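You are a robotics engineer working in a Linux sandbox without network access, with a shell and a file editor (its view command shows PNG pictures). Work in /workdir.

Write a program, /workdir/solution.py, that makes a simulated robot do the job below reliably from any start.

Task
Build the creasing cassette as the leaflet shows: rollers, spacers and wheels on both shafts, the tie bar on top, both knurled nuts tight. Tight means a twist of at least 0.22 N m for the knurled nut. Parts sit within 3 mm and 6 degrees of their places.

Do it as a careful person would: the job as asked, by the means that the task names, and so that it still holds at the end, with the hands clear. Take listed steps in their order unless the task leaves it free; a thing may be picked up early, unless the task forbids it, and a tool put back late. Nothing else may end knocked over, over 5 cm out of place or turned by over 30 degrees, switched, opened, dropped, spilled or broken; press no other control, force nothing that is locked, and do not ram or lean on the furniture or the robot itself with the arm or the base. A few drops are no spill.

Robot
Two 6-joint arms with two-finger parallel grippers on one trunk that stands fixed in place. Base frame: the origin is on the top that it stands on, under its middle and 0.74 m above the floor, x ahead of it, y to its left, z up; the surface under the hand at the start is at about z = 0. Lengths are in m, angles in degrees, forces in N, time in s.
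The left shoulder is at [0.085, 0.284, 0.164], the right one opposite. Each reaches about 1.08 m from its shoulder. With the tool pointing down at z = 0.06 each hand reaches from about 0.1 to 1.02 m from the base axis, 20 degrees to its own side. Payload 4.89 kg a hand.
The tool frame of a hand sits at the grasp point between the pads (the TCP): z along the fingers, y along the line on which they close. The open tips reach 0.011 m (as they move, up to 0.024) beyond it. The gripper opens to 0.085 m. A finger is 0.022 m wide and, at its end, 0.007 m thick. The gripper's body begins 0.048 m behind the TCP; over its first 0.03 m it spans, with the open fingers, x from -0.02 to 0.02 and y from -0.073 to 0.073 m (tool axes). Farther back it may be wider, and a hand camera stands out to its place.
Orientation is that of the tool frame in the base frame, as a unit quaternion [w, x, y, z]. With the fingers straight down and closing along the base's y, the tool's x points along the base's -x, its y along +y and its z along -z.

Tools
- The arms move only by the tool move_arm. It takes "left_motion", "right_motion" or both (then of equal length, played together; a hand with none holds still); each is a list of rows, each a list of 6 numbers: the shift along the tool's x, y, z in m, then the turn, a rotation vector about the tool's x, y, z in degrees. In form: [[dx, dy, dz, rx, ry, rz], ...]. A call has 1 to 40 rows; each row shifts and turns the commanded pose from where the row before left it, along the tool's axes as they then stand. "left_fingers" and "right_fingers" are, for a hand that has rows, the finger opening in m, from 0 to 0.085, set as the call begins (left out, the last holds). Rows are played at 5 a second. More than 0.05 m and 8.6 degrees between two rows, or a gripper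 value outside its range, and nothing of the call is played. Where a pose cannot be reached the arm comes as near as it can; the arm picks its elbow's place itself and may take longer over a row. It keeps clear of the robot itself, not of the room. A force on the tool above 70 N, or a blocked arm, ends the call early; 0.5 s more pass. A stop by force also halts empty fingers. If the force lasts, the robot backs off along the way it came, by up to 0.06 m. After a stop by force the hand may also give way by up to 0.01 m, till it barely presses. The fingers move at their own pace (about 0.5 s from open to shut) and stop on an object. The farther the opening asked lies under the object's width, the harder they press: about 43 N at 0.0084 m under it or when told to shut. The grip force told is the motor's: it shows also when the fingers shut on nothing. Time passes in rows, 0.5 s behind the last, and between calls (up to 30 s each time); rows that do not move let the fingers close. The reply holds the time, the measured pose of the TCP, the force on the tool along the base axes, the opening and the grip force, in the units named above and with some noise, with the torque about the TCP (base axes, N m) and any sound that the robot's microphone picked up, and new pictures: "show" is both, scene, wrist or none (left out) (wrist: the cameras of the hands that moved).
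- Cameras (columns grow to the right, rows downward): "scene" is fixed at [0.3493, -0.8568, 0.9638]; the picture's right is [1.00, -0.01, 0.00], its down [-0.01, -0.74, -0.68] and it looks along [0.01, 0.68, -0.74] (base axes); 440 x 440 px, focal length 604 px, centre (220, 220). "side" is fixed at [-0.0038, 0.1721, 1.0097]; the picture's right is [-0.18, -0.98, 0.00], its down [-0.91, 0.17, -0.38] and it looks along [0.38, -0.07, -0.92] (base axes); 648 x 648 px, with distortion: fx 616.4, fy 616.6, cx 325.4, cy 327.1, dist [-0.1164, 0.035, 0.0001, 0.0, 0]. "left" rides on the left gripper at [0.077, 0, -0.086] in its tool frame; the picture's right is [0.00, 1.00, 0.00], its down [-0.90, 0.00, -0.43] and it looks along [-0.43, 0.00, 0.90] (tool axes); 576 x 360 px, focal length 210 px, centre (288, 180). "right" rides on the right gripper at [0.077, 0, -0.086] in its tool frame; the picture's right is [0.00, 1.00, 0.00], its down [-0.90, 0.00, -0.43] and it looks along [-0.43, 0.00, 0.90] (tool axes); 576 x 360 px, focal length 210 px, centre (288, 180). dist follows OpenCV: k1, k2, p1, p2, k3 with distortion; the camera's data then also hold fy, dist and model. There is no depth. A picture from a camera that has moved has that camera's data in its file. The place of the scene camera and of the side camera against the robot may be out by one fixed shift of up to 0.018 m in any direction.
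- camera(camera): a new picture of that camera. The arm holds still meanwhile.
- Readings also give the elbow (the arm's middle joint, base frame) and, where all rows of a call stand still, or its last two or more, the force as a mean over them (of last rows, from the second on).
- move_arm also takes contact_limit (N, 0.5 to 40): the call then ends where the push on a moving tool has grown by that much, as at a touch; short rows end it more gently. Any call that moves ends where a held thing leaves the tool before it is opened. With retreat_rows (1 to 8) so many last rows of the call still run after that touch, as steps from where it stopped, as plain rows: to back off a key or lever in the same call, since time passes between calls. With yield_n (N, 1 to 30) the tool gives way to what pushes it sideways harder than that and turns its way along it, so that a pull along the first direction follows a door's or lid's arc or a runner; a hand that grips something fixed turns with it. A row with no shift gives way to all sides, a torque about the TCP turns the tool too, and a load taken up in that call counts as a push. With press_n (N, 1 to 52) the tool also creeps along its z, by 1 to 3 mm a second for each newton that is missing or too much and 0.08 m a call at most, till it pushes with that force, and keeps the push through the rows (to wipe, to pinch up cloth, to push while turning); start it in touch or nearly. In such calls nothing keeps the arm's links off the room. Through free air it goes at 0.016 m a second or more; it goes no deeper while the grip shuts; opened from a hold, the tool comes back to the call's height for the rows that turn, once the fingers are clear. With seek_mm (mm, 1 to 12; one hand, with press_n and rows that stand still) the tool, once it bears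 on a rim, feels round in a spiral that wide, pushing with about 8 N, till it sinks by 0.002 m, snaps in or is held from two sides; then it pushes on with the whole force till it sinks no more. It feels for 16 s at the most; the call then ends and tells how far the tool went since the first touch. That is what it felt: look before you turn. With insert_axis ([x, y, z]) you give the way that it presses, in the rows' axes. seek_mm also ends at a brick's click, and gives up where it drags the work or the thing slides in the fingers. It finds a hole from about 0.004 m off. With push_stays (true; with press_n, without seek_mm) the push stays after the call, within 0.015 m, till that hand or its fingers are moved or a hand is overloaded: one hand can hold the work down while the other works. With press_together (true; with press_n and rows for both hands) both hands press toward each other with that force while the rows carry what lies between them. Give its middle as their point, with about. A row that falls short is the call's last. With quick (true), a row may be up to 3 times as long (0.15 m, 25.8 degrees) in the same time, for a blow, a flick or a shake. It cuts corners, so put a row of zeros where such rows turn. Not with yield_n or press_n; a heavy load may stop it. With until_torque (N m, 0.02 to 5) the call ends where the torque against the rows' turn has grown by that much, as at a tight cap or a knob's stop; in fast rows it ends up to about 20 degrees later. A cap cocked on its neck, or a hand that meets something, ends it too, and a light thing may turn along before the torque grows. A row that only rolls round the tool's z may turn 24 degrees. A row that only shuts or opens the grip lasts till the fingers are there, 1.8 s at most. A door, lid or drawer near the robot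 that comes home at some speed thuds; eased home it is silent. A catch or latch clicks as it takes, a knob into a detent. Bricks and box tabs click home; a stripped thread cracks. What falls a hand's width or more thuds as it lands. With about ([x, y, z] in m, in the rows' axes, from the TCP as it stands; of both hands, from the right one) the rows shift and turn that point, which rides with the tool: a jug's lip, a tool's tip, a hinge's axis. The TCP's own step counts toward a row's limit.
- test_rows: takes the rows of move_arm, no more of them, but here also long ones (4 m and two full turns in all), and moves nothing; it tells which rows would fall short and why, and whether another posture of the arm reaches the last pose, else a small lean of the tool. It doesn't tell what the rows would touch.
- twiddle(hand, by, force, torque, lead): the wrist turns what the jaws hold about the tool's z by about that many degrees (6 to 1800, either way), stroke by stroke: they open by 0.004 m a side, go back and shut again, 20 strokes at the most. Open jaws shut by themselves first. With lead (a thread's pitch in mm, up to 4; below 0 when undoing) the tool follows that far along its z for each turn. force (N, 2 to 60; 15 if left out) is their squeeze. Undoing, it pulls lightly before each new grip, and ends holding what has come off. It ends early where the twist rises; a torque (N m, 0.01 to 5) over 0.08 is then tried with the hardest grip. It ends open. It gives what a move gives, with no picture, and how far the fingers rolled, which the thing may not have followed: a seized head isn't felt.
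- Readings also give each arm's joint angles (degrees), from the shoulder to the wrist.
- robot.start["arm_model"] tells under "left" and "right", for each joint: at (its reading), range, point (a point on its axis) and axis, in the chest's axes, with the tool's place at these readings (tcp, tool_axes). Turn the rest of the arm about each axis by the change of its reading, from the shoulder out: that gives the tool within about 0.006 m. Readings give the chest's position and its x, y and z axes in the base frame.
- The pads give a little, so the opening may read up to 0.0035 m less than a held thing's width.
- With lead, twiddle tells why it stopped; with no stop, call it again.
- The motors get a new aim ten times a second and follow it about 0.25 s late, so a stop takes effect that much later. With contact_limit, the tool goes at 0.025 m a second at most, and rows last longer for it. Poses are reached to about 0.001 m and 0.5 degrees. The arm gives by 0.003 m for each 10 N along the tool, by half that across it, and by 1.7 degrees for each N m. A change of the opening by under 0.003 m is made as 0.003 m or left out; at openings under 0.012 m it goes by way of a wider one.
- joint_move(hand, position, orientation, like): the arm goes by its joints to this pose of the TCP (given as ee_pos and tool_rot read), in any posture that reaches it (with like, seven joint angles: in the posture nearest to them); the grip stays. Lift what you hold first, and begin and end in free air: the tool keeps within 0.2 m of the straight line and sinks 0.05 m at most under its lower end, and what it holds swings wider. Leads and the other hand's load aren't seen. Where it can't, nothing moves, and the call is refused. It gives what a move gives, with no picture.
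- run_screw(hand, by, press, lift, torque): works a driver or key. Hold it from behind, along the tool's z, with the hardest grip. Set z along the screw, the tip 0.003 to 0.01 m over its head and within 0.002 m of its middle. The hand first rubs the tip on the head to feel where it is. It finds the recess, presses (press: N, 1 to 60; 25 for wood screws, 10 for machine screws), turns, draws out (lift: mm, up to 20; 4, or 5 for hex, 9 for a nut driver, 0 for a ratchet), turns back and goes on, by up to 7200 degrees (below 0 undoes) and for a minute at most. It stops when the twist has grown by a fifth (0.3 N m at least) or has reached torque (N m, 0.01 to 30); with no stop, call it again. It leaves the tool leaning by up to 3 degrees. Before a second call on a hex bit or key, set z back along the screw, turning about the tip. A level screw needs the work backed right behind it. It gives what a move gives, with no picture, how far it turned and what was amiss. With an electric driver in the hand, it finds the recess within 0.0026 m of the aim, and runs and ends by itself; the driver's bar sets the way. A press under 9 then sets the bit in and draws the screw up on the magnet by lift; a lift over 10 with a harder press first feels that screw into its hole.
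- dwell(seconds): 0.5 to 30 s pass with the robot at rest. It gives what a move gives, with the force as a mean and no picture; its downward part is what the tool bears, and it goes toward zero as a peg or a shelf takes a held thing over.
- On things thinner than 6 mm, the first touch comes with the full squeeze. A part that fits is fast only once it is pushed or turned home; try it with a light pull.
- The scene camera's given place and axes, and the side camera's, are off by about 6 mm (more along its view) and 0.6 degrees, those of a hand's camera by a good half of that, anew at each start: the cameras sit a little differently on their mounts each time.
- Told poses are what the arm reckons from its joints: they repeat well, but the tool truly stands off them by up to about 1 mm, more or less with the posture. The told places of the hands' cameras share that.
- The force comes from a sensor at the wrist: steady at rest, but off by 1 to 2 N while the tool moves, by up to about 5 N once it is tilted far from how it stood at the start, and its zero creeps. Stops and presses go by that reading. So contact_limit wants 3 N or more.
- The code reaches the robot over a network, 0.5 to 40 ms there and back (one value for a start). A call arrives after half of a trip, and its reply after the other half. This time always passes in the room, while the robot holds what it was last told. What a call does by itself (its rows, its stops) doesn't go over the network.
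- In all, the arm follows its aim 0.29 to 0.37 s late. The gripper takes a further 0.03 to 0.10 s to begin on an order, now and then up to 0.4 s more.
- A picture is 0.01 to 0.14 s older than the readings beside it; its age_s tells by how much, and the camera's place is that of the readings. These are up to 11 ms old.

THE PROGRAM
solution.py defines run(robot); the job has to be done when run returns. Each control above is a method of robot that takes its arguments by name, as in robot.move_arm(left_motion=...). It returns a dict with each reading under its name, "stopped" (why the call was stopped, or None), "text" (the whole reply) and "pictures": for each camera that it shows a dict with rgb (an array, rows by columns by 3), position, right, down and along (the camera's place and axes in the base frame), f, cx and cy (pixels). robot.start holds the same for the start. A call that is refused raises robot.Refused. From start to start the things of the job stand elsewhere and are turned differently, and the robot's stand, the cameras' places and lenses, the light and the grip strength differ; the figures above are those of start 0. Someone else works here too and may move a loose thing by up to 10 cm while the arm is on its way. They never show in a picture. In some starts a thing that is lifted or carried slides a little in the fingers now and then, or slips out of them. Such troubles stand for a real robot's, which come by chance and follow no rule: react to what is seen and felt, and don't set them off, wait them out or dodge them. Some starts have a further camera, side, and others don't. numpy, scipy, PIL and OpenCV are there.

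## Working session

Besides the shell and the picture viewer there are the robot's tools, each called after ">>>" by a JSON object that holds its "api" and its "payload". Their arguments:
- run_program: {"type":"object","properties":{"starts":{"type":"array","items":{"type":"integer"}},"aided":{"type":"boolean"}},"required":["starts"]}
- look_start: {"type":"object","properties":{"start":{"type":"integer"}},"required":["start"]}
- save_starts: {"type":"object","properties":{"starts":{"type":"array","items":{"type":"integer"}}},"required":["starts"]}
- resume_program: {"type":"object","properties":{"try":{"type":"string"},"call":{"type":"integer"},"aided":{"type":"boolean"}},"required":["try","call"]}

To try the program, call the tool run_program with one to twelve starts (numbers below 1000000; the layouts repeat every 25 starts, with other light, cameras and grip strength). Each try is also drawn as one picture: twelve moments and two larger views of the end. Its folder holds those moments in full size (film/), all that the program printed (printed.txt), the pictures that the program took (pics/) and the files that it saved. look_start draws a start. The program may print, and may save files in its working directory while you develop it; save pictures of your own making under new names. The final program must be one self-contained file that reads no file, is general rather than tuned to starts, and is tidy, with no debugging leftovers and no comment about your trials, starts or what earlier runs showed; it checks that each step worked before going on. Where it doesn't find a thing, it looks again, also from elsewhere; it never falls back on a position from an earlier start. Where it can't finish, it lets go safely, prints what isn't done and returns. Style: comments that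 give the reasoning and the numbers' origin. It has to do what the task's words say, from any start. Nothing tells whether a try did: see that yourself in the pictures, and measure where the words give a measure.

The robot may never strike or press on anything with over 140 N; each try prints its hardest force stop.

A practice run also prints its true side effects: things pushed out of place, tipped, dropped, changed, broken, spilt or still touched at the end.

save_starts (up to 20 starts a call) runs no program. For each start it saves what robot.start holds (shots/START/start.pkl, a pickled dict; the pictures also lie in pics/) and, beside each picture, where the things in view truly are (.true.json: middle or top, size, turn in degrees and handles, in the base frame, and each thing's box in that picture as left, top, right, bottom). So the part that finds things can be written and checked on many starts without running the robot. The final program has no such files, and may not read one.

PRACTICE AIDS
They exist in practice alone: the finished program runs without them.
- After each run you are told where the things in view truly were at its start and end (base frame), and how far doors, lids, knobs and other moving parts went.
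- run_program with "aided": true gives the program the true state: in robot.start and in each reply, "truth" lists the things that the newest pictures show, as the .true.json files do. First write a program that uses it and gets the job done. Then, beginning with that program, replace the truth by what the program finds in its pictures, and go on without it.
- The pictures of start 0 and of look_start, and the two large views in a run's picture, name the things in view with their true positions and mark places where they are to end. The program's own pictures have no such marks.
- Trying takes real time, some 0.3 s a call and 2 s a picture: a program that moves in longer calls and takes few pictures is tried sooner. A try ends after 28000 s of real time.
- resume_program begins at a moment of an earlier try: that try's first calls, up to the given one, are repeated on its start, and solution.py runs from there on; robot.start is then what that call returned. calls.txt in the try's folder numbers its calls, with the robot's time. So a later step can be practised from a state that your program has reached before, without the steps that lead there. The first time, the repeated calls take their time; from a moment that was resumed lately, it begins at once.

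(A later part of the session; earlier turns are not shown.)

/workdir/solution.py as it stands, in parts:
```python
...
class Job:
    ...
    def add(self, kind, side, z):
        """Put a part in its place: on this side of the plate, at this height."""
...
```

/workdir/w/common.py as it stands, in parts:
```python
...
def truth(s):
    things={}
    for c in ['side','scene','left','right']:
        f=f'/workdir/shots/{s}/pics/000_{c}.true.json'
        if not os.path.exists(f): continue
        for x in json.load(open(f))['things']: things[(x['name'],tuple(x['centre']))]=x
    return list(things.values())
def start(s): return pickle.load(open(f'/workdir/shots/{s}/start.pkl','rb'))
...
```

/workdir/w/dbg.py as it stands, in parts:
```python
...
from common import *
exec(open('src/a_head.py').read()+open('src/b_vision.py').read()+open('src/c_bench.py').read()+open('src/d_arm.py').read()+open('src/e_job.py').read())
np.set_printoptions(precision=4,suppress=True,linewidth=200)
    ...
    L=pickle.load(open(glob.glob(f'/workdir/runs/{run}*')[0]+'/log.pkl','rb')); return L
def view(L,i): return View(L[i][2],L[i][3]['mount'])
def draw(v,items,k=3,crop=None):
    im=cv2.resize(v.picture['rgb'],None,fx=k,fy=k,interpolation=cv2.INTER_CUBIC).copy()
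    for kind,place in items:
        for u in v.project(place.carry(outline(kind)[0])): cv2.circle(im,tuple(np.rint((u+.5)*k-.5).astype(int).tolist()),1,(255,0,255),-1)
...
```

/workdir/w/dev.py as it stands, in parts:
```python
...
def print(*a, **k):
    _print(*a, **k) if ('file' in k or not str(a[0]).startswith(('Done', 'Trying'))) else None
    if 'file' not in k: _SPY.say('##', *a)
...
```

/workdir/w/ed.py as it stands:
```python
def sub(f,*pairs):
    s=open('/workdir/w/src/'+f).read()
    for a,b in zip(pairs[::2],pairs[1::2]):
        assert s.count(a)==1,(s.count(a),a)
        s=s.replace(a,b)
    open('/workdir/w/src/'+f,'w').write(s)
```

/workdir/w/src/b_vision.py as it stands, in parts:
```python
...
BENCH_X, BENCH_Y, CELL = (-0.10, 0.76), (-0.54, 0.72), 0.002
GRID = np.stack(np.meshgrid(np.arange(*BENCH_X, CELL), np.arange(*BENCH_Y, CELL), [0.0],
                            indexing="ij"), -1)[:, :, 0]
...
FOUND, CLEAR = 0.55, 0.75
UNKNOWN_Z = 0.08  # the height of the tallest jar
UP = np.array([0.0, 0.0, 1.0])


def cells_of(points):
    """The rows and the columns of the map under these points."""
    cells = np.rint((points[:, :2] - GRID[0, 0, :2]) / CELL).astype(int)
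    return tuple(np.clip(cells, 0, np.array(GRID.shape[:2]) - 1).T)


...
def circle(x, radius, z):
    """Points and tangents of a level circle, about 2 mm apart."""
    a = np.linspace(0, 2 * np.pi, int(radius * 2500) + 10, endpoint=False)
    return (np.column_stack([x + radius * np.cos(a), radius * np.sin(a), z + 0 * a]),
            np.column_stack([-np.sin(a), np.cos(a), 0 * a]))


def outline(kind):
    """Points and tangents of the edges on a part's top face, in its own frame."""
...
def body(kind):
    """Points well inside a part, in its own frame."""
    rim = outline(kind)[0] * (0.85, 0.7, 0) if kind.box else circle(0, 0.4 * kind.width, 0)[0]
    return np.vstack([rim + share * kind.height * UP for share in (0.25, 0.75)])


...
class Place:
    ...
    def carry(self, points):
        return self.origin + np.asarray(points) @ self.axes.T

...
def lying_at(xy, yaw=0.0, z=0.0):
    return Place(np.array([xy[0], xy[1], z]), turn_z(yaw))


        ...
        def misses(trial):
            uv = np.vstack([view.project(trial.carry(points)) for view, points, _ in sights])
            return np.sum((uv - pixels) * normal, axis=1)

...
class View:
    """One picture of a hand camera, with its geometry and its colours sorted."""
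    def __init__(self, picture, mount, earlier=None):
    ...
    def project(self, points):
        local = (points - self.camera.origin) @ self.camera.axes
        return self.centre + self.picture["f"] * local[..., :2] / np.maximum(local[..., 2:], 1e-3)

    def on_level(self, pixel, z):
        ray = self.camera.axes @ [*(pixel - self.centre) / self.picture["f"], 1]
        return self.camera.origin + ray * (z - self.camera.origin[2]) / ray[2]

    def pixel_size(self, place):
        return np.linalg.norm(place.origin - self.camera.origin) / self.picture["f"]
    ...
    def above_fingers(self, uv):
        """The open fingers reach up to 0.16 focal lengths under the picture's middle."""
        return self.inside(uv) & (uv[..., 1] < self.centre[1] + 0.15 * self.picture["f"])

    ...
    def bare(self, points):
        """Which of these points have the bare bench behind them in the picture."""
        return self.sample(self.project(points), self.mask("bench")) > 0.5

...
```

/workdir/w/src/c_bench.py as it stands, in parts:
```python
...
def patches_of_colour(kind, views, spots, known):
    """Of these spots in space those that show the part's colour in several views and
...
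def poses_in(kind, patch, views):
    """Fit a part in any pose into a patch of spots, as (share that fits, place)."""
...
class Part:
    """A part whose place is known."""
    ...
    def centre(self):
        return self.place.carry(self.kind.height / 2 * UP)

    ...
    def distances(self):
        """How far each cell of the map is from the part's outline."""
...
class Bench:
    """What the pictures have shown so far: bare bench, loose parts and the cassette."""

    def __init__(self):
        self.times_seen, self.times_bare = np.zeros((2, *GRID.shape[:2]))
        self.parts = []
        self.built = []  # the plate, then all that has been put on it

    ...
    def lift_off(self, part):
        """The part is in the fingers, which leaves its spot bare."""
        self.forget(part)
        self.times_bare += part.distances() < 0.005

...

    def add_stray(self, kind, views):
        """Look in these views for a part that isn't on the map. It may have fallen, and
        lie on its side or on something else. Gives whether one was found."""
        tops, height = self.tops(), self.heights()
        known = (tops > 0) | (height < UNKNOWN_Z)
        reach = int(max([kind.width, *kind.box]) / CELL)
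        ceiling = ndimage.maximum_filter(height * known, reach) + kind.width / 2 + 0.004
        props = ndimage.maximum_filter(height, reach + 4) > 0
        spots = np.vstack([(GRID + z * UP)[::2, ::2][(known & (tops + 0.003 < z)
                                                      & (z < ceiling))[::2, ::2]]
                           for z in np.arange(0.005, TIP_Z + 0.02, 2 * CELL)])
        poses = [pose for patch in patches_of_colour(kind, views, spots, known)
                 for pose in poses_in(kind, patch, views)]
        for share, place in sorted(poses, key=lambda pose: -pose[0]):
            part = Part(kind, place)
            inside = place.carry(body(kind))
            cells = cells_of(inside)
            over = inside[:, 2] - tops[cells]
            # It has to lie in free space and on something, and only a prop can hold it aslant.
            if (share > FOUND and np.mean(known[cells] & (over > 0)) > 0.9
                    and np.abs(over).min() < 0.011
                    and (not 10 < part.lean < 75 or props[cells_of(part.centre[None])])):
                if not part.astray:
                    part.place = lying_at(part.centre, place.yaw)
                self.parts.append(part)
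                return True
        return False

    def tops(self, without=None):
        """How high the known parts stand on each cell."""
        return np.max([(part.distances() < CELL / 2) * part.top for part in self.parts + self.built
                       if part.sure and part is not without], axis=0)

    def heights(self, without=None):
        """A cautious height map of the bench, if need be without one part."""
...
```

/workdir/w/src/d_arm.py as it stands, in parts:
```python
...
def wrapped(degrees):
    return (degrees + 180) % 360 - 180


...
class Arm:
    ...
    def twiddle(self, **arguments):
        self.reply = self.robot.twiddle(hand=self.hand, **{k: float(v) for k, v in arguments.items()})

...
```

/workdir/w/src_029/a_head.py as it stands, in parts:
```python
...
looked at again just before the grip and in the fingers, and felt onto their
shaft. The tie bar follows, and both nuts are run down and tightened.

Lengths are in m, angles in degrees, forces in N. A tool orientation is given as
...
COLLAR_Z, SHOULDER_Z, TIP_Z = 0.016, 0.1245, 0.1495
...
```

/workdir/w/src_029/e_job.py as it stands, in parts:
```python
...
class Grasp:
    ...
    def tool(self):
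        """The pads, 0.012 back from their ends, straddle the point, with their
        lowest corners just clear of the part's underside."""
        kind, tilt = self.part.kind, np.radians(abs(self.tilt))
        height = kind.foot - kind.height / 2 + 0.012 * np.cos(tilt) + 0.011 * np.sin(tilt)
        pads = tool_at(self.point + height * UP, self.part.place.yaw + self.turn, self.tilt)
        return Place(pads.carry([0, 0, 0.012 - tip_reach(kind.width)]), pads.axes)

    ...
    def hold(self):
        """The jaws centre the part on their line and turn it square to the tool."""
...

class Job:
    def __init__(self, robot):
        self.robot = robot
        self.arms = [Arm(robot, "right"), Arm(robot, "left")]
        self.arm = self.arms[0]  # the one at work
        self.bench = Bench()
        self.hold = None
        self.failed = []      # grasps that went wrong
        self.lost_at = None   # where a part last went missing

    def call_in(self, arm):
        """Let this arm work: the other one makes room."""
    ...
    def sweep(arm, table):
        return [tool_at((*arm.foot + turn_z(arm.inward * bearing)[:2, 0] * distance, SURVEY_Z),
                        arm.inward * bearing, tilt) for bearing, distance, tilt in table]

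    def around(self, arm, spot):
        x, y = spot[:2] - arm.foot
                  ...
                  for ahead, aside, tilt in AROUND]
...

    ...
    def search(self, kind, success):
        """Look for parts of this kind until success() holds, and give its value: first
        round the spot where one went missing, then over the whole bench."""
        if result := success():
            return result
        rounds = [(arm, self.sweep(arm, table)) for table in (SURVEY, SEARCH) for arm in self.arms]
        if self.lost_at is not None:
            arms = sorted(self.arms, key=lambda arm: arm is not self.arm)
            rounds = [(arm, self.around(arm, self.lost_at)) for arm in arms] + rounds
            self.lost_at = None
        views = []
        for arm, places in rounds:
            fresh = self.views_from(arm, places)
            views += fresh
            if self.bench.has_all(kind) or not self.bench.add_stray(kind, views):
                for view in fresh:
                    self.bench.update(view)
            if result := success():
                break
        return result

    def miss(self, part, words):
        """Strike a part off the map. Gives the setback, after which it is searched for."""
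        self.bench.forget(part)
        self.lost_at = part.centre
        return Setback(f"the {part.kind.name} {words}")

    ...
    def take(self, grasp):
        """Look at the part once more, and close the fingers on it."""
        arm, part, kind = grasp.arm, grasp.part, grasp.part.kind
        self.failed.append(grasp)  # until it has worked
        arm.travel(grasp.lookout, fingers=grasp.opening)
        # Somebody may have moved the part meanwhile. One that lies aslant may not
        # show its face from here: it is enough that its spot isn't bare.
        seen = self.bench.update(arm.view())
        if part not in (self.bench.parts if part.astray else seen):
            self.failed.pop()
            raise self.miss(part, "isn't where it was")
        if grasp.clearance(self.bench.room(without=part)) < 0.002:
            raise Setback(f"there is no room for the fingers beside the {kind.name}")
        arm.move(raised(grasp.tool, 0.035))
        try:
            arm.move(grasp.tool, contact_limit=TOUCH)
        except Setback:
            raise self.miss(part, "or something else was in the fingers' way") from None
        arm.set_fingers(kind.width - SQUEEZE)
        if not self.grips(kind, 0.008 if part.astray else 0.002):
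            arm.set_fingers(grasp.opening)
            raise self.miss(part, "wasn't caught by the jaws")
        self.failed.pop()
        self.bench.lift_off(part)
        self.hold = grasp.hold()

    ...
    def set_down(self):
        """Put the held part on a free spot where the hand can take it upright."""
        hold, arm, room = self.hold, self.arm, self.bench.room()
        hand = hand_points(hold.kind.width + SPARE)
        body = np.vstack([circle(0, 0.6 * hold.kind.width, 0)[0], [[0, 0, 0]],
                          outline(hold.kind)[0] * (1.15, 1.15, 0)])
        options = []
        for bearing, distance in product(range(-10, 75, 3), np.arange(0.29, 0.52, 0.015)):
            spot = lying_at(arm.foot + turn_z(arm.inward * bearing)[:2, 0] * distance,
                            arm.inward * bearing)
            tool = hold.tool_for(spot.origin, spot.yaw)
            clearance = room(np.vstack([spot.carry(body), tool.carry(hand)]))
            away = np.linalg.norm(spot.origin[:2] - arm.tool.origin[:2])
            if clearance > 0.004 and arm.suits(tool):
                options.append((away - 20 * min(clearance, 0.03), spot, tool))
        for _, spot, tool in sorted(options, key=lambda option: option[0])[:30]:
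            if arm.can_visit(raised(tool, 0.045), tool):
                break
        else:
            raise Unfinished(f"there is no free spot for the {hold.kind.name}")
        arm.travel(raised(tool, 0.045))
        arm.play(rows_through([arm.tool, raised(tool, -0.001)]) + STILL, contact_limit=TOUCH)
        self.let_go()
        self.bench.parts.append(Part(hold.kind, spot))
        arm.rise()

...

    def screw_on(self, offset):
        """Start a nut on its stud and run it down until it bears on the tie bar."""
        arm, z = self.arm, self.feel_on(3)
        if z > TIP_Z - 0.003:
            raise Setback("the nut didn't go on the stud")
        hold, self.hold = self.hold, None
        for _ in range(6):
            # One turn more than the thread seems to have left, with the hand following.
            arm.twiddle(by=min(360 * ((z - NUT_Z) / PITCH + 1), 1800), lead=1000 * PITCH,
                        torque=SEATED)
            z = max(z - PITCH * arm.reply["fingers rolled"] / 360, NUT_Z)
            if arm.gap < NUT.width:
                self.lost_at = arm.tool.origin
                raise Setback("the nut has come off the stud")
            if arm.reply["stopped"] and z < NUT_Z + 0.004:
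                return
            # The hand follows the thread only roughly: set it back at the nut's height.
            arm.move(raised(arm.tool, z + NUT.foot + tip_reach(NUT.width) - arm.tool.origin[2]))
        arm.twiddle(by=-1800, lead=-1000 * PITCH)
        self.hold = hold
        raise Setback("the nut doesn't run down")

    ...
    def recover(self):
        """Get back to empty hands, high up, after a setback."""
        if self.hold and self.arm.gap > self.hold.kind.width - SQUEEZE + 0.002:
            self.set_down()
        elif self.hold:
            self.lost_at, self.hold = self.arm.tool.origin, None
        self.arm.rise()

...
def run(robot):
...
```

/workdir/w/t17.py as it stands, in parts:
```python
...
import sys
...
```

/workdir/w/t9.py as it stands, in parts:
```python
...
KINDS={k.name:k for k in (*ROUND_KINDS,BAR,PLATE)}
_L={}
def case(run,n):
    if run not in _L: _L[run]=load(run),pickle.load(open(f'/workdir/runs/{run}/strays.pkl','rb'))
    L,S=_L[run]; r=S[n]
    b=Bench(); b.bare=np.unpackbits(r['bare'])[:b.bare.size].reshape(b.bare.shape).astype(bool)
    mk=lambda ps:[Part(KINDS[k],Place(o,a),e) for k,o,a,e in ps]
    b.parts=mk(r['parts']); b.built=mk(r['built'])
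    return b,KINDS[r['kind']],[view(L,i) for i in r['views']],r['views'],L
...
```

```bash
cd /workdir/w; python3 - <<'E'
from ed import sub
s=open('src/c_bench.py').read()
a=s.index("    def add_stray"); b=s.index("    def tops(")
s=s[:a]+'''    def add_stray(self, kind, views):
        """Look in these views for a part that isn't on the map. It may have fallen, and
        lie on its side or on something else. Gives whether one was found."""
        tops, height = self.tops(), self.heights()
        known = ((tops > 0) | (height < UNKNOWN_Z)) & (np.linalg.norm(GRID, axis=2) > TRUNK)
        reach = int(max([kind.width, *kind.box]) / CELL)
        ceiling = ndimage.maximum_filter(height * known, reach) + kind.width / 2 + 0.004
        crowded = ndimage.maximum_filter(height, reach + 4) > 0
        spots = np.vstack([(GRID + z * UP)[::2, ::2][(known & (tops + 0.003 < z)
                                                      & (z < ceiling))[::2, ::2]]
                           for z in np.arange(0.005, TIP_Z + 0.02, 2 * CELL)])
        finds = []
        for patch in patches_of_colour(kind, views, spots, known):
            for share, place in poses_in(kind, patch, views):
                part, inside = Part(kind, place), place.carry(body(kind))
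                over = inside[:, 2] - tops[cells_of(inside)]
                alone = not crowded[cells_of(part.centre[None])][0]
                # It has to lie in free space and on something, and only a neighbour can
                # prop it up. Next to a neighbour, the colour may well be the neighbour's.
                if (share > FOUND and np.mean(known[cells_of(inside)] & (over > 0)) > 0.9
                        and np.abs(over).min() < 0.011 and not (alone and 10 < part.lean < 75)):
                    finds.append((alone + share, part))
        if finds:
            part = max(finds, key=lambda find: find[0])[1]
            if not part.astray:
                part.place = lying_at(part.centre, part.place.yaw)
            self.parts.append(part)
        return bool(finds)

'''+s[b:]
open('src/c_bench.py','w').write(s)
sub('b_vision.py' if 'UNKNOWN_Z = ' in open('src/b_vision.py').read() else 'a_head.py',
'''UNKNOWN_Z = 0.08  # the height of the tallest jar
''','''UNKNOWN_Z = 0.08  # the height of the tallest jar
TRUNK = 0.09      # the radius of the trunk's foot, which is as shiny as the nuts
''')
sub('e_job.py',
'''        self.failed = []      # grasps that went wrong
        self.lost_at = None   # where a part last went missing
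''','''        self.failed = []   # grasps that went wrong
        self.lost_at = []  # where the missing part was lost, and where it was last missed
''',
'''        if self.lost_at is not None:
            arms = sorted(self.arms, key=lambda arm: arm is not self.arm)
            rounds = [(arm, self.around(arm, self.lost_at)) for arm in arms] + rounds
            self.lost_at = None
        views = []
        for arm, places in rounds:
''','''        arms = sorted(self.arms, key=lambda arm: arm is not self.arm)
        nearby = [(arm, self.around(arm, spot)) for spot in self.lost_at for arm in arms]
        views = []
        for arm, places in nearby + sweeps:
''',
'''        rounds = [(arm, self.sweep(arm, table))''','''        sweeps = [(arm, self.sweep(arm, table))''',
'round the spot where one went missing','round the spots where one went missing',
'''        self.lost_at = part.centre
''','''        self.lost_at[1:] = [part.centre]
''',
'''        self.failed.pop()
        self.bench.lift_off(part)
''','''        self.failed.pop()
        self.lost_at.clear()
        self.bench.lift_off(part)
''',
'self.lost_at = arm.tool.origin','self.lost_at = [arm.tool.origin]',
'self.lost_at, self.hold = self.arm.tool.origin, None','self.lost_at, self.hold = [self.arm.tool.origin], None',
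'''        body = np.vstack([circle(0, 0.6 * hold.kind.width, 0)[0], [[0, 0, 0]],
                          outline(hold.kind)[0] * (1.15, 1.15, 0)])
''','''        footprint = np.vstack([circle(0, 0.6 * hold.kind.width, 0)[0], [[0, 0, 0]],
                               outline(hold.kind)[0] * (1.15, 1.15, 0)])
''','spot.carry(body)','spot.carry(footprint)')
s=open('t9.py').read()
s=s.replace("b=Bench(); b.bare=np.unpackbits(r['bare'])[:b.bare.size].reshape(b.bare.shape).astype(bool)",
"""b=Bench(); old=np.unpackbits(r['bare'])[:b.bare.size].reshape(b.bare.shape).astype(bool)
    if (run,0) not in _L:
        _L[run,0]=[]
        for i,l in enumerate(L):
            v=view(L,i); bare=ndimage.binary_opening(v.bare(GRID),np.ones((3,3)))
            _L[run,0].append((bare,bare|v.above_fingers(v.project(GRID))) if 'inspect' not in l[0] else (0,0))
    for x,y in _L[run,0][:r['views'][0]]: b.times_bare+=x; b.times_seen+=y
    for x in truth(int(run.split('start')[1])%25):
        if x['name'] in KINDS and x['name']!='base plate':
            m=old&(Part(KINDS[x['name']],lying_at(x['centre'],x['yaw'])).distances()<0.005); b.times_bare[m]=1; b.times_seen[m]=0""")
open('t9.py','w').write(s)
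s=open('dbg.py').read()
s=s.replace("def view(L,i): return View(L[i][2],L[i][3]['mount'])","""def view(L,i):
    j=next(j for j,l in enumerate(L) if l[1]==L[i][1])
    if '_v' not in L[j][3]: L[j][3]['_v']=View(L[j][2],L[j][3]['mount'])
    return View(L[i][2],L[i][3]['mount'],L[j][3]['_v'])""")
open('dbg.py','w').write(s)
E
export OMP_NUM_THREADS=1 OPENBLAS_NUM_THREADS=1
time (timeout 560 python3 t17.py $(cat setA) > newA.txt 2>&1 & timeout 560 python3 t17.py $(cat setB) > newB.txt 2>&1; wait); wc -l new?.txt old?.txt
python3 - <<'E'
import re,numpy as np
def rd(fs):
    d={}
    for f in fs:
        for l in open(f):
            m=re.match(r'(\S+ \d+) .*-> (.*)',l)
            if m: d[m[1]]=(l.strip(),m[2].strip())
    return d
o=rd(['oldA.txt','oldB.txt']); n=rd(['newA.txt','newB.txt'])
for k in o:
    if k in n and o[k][1]!=n[k][1]: print(o[k][0][:120],' ==> ',n[k][1])
E
```

```text
   55 newA.txt
   34 newB.txt
   55 oldA.txt
   34 oldB.txt
  178 total
025_start13 1 ribbed cr 6 [(0.375, 0.118, 0.068)] -> ([0.375, 0.118, 0.068], 1) ok  ==>  None
025_start3 11 knurled n 6 [(0.178, -0.361, 0.008)] -> ([0.177, -0.361, 0.006], 16) ok  ==>  None
029_start69 3 knurled n 5  -> ([0.527, -0.02, 0.022], 63)  ==>  ([0.124, -0.459, 0.017], 63)
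029_start69 4 knurled n 2  -> ([0.53, -0.017, 0.018], 73)  ==>  None
029_start69 5 knurled n 2  -> ([0.396, 0.031, 0.088], 87)  ==>  None
029_start69 6 knurled n 3  -> ([0.256, 0.038, 0.009], 20)  ==>  ([0.256, 0.04, 0.015], 89)
029_start69 8 knurled n 4  -> ([-0.022, 0.037, 0.028], 89)  ==>  None
029_start69 9 knurled n 15  -> ([0.255, 0.035, 0.011], 24)  ==>  ([0.405, 0.097, 0.069], 84)
025_start4 4 grooved c 3  -> ([0.374, 0.061, 0.068], 1)  ==>  None
real	4m33.723s
user	7m27.662s
sys	0m2.580s
```

```bash
cd /workdir/w; python3 - <<'E'
from ed import sub
f='b_vision.py' if 'UNKNOWN_Z = ' in open('src/b_vision.py').read() else 'a_head.py'
sub(f,'''TRUNK = 0.09      # the radius of the trunk's foot, which is as shiny as the nuts
''','''FOOT = 0.085      # the radius of the robot's feet, which are as grey and shiny as the nuts
''')
sub('c_bench.py',
'''    def __init__(self):
        self.times_seen''','''    def __init__(self, feet):
        self.off_feet = np.all([np.linalg.norm(GRID[..., :2] - foot, axis=2) > FOOT
                                for foot in feet], axis=0)
        self.times_seen''',
'& (np.linalg.norm(GRID, axis=2) > TRUNK)','& self.off_feet',
'''                part, inside = Part(kind, place), place.carry(body(kind))
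                over = inside[:, 2] - tops[cells_of(inside)]
''','''                part, inside = Part(kind, place), place.carry(body(kind))
                free = known[cells_of(inside)] & (tops[cells_of(inside)] < inside[:, 2])
                inside = np.vstack([inside, place.carry(body(kind) * (0.5, 0.5, 1))])
                borne = np.abs(inside[:, 2] - tops[cells_of(inside)]).min() < 0.011
''',
'''                if (share > FOUND and np.mean(known[cells_of(inside)] & (over > 0)) > 0.9
                        and np.abs(over).min() < 0.011 and not (alone and 10 < part.lean < 75)):
''','''                if (share > FOUND and free.mean() > 0.9 and borne
                        and not (alone and 10 < part.lean < 75)):
''')
sub('e_job.py','self.bench = Bench()','self.bench = Bench([(0, 0), *(arm.foot for arm in self.arms)])')
E
sed -i 's/Bench()/Bench([(0,0),(0.06,0.42),(0.06,-0.42)])/' t9.py t15.py t23.py
python3 - <<'E'
import sys; sys.path.insert(0,'/workdir/w')
from t13 import *
for s in (0,6,19): print([a.foot for a in Job(types.SimpleNamespace(start=start(s))).arms])
E
export OMP_NUM_THREADS=1 OPENBLAS_NUM_THREADS=1
python3 t17.py 025_start13 025_start4 > a.txt & python3 t17.py 029_start69 > b.txt; wait; cat a.txt b.txt
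```

```text
[array([ 0.0597, -0.4202]), array([0.0601, 0.4198])]
[array([ 0.0597, -0.4201]), array([0.0601, 0.4199])]
[array([ 0.06, -0.42]), array([0.06, 0.42])]
025_start13 0 rubber pu 6 [(0.314, 0.23, 0.021)] -> ([0.314, 0.23, 0.021], 30) ok
025_start13 1 ribbed cr 6 [(0.375, 0.118, 0.068)] -> ([0.375, 0.118, 0.068], 1) ok
025_start13 2 short spa 3 [(0.338, 0.088, 0.021)] -> ([0.338, 0.088, 0.021], 1) ok
025_start4 0 rubber pu 6 [(0.129, 0.117, 0.017)] -> ([0.129, 0.117, 0.017], 17) ok
025_start4 1 rubber pu 6 [(0.238, 0.208, 0.009)] -> ([0.238, 0.208, 0.009], 0) ok
025_start4 2 rubber pu 6 [(0.174, 0.242, 0.027)] -> ([0.171, 0.244, 0.023], 84) BAD 0.005
025_start4 3 rubber pu 8 [(0.174, 0.242, 0.027)] -> ([0.171, 0.243, 0.025], 84) ok
025_start4 4 grooved c 3  -> ([0.374, 0.061, 0.068], 1) 
025_start4 5 short spa 3  -> ([0.389, 0.086, 0.083], 1) 
029_start69 0 knurled n 4  -> ([0.481, 0.167, 0.008], 0) 
029_start69 3 knurled n 5  -> None 
029_start69 4 knurled n 2  -> None 
029_start69 5 knurled n 2  -> None 
029_start69 6 knurled n 3  -> ([0.256, 0.04, 0.015], 89) 
029_start69 7 knurled n 6  -> ([0.256, 0.039, 0.014], 85) 
029_start69 8 knurled n 4  -> None 
029_start69 9 knurled n 15  -> ([0.405, 0.097, 0.069], 84) 
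029_start69 10 knurled n 6  -> ([0.255, 0.039, 0.013], 86) 
```

```bash
cd /workdir/w; cat build.sh; ./build.sh; awk 'length>100{print FILENAME":"FNR": "$0}' src/*.py; python3 - <<'E'
import ast,re,collections
src=open('/workdir/solution.py').read(); t=ast.parse(src)
loads=collections.Counter(n.id for n in ast.walk(t) if isinstance(n,ast.Name) and isinstance(n.ctx,ast.Load))
attrs=collections.Counter(n.attr for n in ast.walk(t) if isinstance(n,ast.Attribute) and isinstance(n.ctx,ast.Load))
top=set()
for n in t.body:
    if isinstance(n,(ast.Import,ast.ImportFrom)): top|={(a.asname or a.name) for a in n.names}
    elif isinstance(n,(ast.FunctionDef,ast.ClassDef)): top.add(n.name)
    elif isinstance(n,ast.Assign): top|={x.id for x in ast.walk(n) if isinstance(x,ast.Name) and isinstance(x.ctx,ast.Store) and x.id.isupper()}
print('unused top',[x for x in top if not loads[x]])
for c in t.body:
    if isinstance(c,ast.ClassDef):
        print(c.name,[f.name for f in c.body if isinstance(f,ast.FunctionDef) and not attrs[f.name] and not f.name.startswith('__')])
print('attrs stored, not read',{n.attr for n in ast.walk(t) if isinstance(n,ast.Attribute) and isinstance(n.ctx,ast.Store) and not attrs[n.attr]})
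for f in ast.walk(t):
    if isinstance(f,ast.FunctionDef):
        st={n.id for n in ast.walk(f) if isinstance(n,ast.Name) and isinstance(n.ctx,ast.Store)}|{a.arg for a in f.args.args}
        ld={n.id for n in ast.walk(f) if isinstance(n,ast.Name) and isinstance(n.ctx,ast.Load)}
        if st-ld-{'_','self'} or st&top: print(f.name,'unused',st-ld-{'_','self'},'shadows',st&top)
E
grep -n -i "start\b\|trial\|run 0\|debug" ../solution.py | cut -c1-140
```

```text
#!/bin/sh
# build.sh [dev] ["python settings for injected drops"]
cd /workdir/w
cat src/a_head.py src/b_vision.py src/c_bench.py src/d_arm.py src/e_job.py > ../solution.py
[ "$1" = dev ] && cat dev.py >> ../solution.py
[ -n "$2" ] && { echo "$2" >> ../solution.py; cat inject.py >> ../solution.py; }
python3 -c "import ast;ast.parse(open('/workdir/solution.py').read())" && wc -l ../solution.py
1411 ../solution.py
src/c_bench.py:274:             height[np.linalg.norm(GRID - self.built[0].place.carry([x, 0, 0]), axis=2) < 0.018] = TIP_Z
src/d_arm.py:110:         return np.array([bearing, np.hypot(x, y), tool.origin[2], wrapped(tool.yaw - bearing), tilt])
src/d_arm.py:191:         self.reply = self.robot.twiddle(hand=self.hand, **{k: float(v) for k, v in arguments.items()})
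unused top ['run']
Kind []
Place []
View ['on_level']
Part []
Bench []
Setback []
Unfinished []
Arm []
Grasp []
Hold []
Job []
attrs stored, not read set()
screw_on unused {'offset'} shadows set()
183:        def misses(trial):
184:            uv = np.vstack([view.project(trial.carry(points)) for view, points, _ in sights])
493:    for _, place in sorted(starts, key=lambda start: -start[0])[:12]:
756:        self.robot, self.hand, self.reply = robot, hand, robot.start
758:        self.shoulder = (np.array(robot.start["chest position"])
759:                         + robot.start["arm_model"][hand]["point"][0]
760:                         @ np.array(robot.start["chest axes"]))
818:    def route(self, start, goal):
821:        a, b = self.aloft(start), self.aloft(goal)
822:        return [*self.way_up(start),
1291:        """Start a nut on its stud and run it down until it bears on the tie bar."""
```

```bash
cd /workdir/w; python3 - <<'E'
from ed import sub
sub('b_vision.py',
'''    def on_level(self, pixel, z):
        ray = self.camera.axes @ [*(pixel - self.centre) / self.picture["f"], 1]
        return self.camera.origin + ray * (z - self.camera.origin[2]) / ray[2]

''','',
'''        def misses(trial):
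            uv = np.vstack([view.project(trial.carry(points))''','''        def misses(guess):
            uv = np.vstack([view.project(guess.carry(points))''')
sub('c_bench.py',
'''            height[np.linalg.norm(GRID - self.built[0].place.carry([x, 0, 0]), axis=2) < 0.018] = TIP_Z
''','''            shaft = self.built[0].place.carry([x, 0, 0])
            height[np.linalg.norm(GRID - shaft, axis=2) < 0.018] = TIP_Z
''')
sub('d_arm.py',
'''        return np.array([bearing, np.hypot(x, y), tool.origin[2], wrapped(tool.yaw - bearing), tilt])
''','''        twist = wrapped(tool.yaw - bearing)
        return np.array([bearing, np.hypot(x, y), tool.origin[2], twist, tilt])
''',
'''        self.reply = self.robot.twiddle(hand=self.hand, **{k: float(v) for k, v in arguments.items()})
''','''        numbers = {name: float(value) for name, value in arguments.items()}
        self.reply = self.robot.twiddle(hand=self.hand, **numbers)
''')
sub('e_job.py','def screw_on(self, offset):','def screw_on(self, _):',
'''class Job:
    def __init__''','''class Job:
    """The two arms at work on the bench."""

    def __init__''')
sub('a_head.py','''shaft. The tie bar follows, and both nuts are run down and tightened.
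''','''shaft. The tie bar follows, and both nuts are run down and tightened. A part that
has been moved or has slipped out of the fingers is looked for and taken again.
''')
E
./build.sh; awk 'length>100{print FILENAME":"FNR}' ../solution.py; cd ..; python3 -c "import solution"; rm -rf __pycache__; sed -n '/^class Bench/,/    def tops/p' solution.py; rm -rf w/src_030; cp -r w/src w/src_030
```

```text
1413 ../solution.py
class Bench:
    """What the pictures have shown so far: bare bench, loose parts and the cassette."""

    def __init__(self, feet):
        self.off_feet = np.all([np.linalg.norm(GRID[..., :2] - foot, axis=2) > FOOT
                                for foot in feet], axis=0)
        self.times_seen, self.times_bare = np.zeros((2, *GRID.shape[:2]))
        self.parts = []
        self.built = []  # the plate, then all that has been put on it

    @property
    def bare(self):
        """A bare cell may be hidden in most pictures, while a print or a reflection has
        the bench's hue only in a stray one."""
        return self.times_bare > 0.12 * self.times_seen

    def has_all(self, kind):
        """Whether every part of this kind is accounted for."""
        return sum(part.kind is kind and part.sure for part in self.parts + self.built) >= KIT[kind]

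    def in_place(self, kind, side, z):
        """A part as it is to sit in the cassette."""
        return Part(kind, self.built[0].place.moved(np.array([OFFSETS[side], 0, z, 0, 0, 0])))

    def at_last(self, kind):
        """The bench with the cassette built up to the last part of this kind."""
        last = max(n for n, (other, _, _) in enumerate(ORDER) if other is kind)
        bench = copy(self)
        bench.built = [self.built[0], *(self.in_place(*entry) for entry in ORDER[:last])]
        return bench

    def forget(self, part):
        self.parts = [other for other in self.parts if other is not part]
        self.times_seen[part.distances() < 0.005] = 0  # those pictures are out of date

    def lift_off(self, part):
        """The part is in the fingers, which leaves its spot bare."""
        self.forget(part)
        self.times_bare += part.distances() < 0.005

    def update(self, view):
        """Take in a picture. Gives the loose parts that it shows."""
        # The opening drops thin lines where two colours mix to that of the bench.
        bare = ndimage.binary_opening(view.bare(GRID), np.ones((3, 3)))
        self.times_bare += bare
        self.times_seen += bare | view.above_fingers(view.project(GRID))
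        seen = []
        for part in self.parts:  # known parts go by their shape, which glare doesn't spoil
            place, share = view.locate(part.kind, part.place, 0.004)
            if share > CLEAR:
                part.place, part.evidence = place, part.evidence + share - FOUND
                seen.append(part)
            elif share < FOUND and view.bare(part.place.carry(body(part.kind))).mean() > 0.6:
                self.forget(part)
        for kind, place, share in view.detect():
            near = [part for part in self.parts
                    if np.linalg.norm((part.place.origin - place.origin)[:2]) < 0.02]
            if any(part in seen or (part.sure and share < CLEAR) for part in near):
                continue
            self.parts = [part for part in self.parts if part not in near]
            evidence = sum(part.evidence for part in near if part.kind is kind)
            self.parts.append(Part(kind, place, evidence + share - FOUND))
            if share > CLEAR:
                seen.append(self.parts[-1])
        return seen

    def add_stray(self, kind, views):
        """Look in these views for a part that isn't on the map. It may have fallen, and
        lie on its side or on something else. Gives whether one was found."""
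        tops, height = self.tops(), self.heights()
        known = ((tops > 0) | (height < UNKNOWN_Z)) & self.off_feet
        reach = int(max([kind.width, *kind.box]) / CELL)
        ceiling = ndimage.maximum_filter(height * known, reach) + kind.width / 2 + 0.004
        crowded = ndimage.maximum_filter(height, reach + 4) > 0
        spots = np.vstack([(GRID + z * UP)[::2, ::2][(known & (tops + 0.003 < z)
                                                      & (z < ceiling))[::2, ::2]]
                           for z in np.arange(0.005, TIP_Z + 0.02, 2 * CELL)])
        finds = []
        for patch in patches_of_colour(kind, views, spots, known):
            for share, place in poses_in(kind, patch, views):
                part, inside = Part(kind, place), place.carry(body(kind))
                free = known[cells_of(inside)] & (tops[cells_of(inside)] < inside[:, 2])
                inside = np.vstack([inside, place.carry(body(kind) * (0.5, 0.5, 1))])
                borne = np.abs(inside[:, 2] - tops[cells_of(inside)]).min() < 0.011
                alone = not crowded[cells_of(part.centre[None])][0]
                # It has to lie in free space and on something, and only a neighbour can
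                # prop it up. Next to a neighbour, the colour may well be the neighbour's.
                if (share > FOUND and free.mean() > 0.9 and borne
                        and not (alone and 10 < part.lean < 75)):
                    finds.append((alone + share, part))
        if finds:
            part = max(finds, key=lambda find: find[0])[1]
            if not part.astray:
                part.place = lying_at(part.centre, part.place.yaw)
            self.parts.append(part)
        return bool(finds)

    def tops(self, without=None):
```

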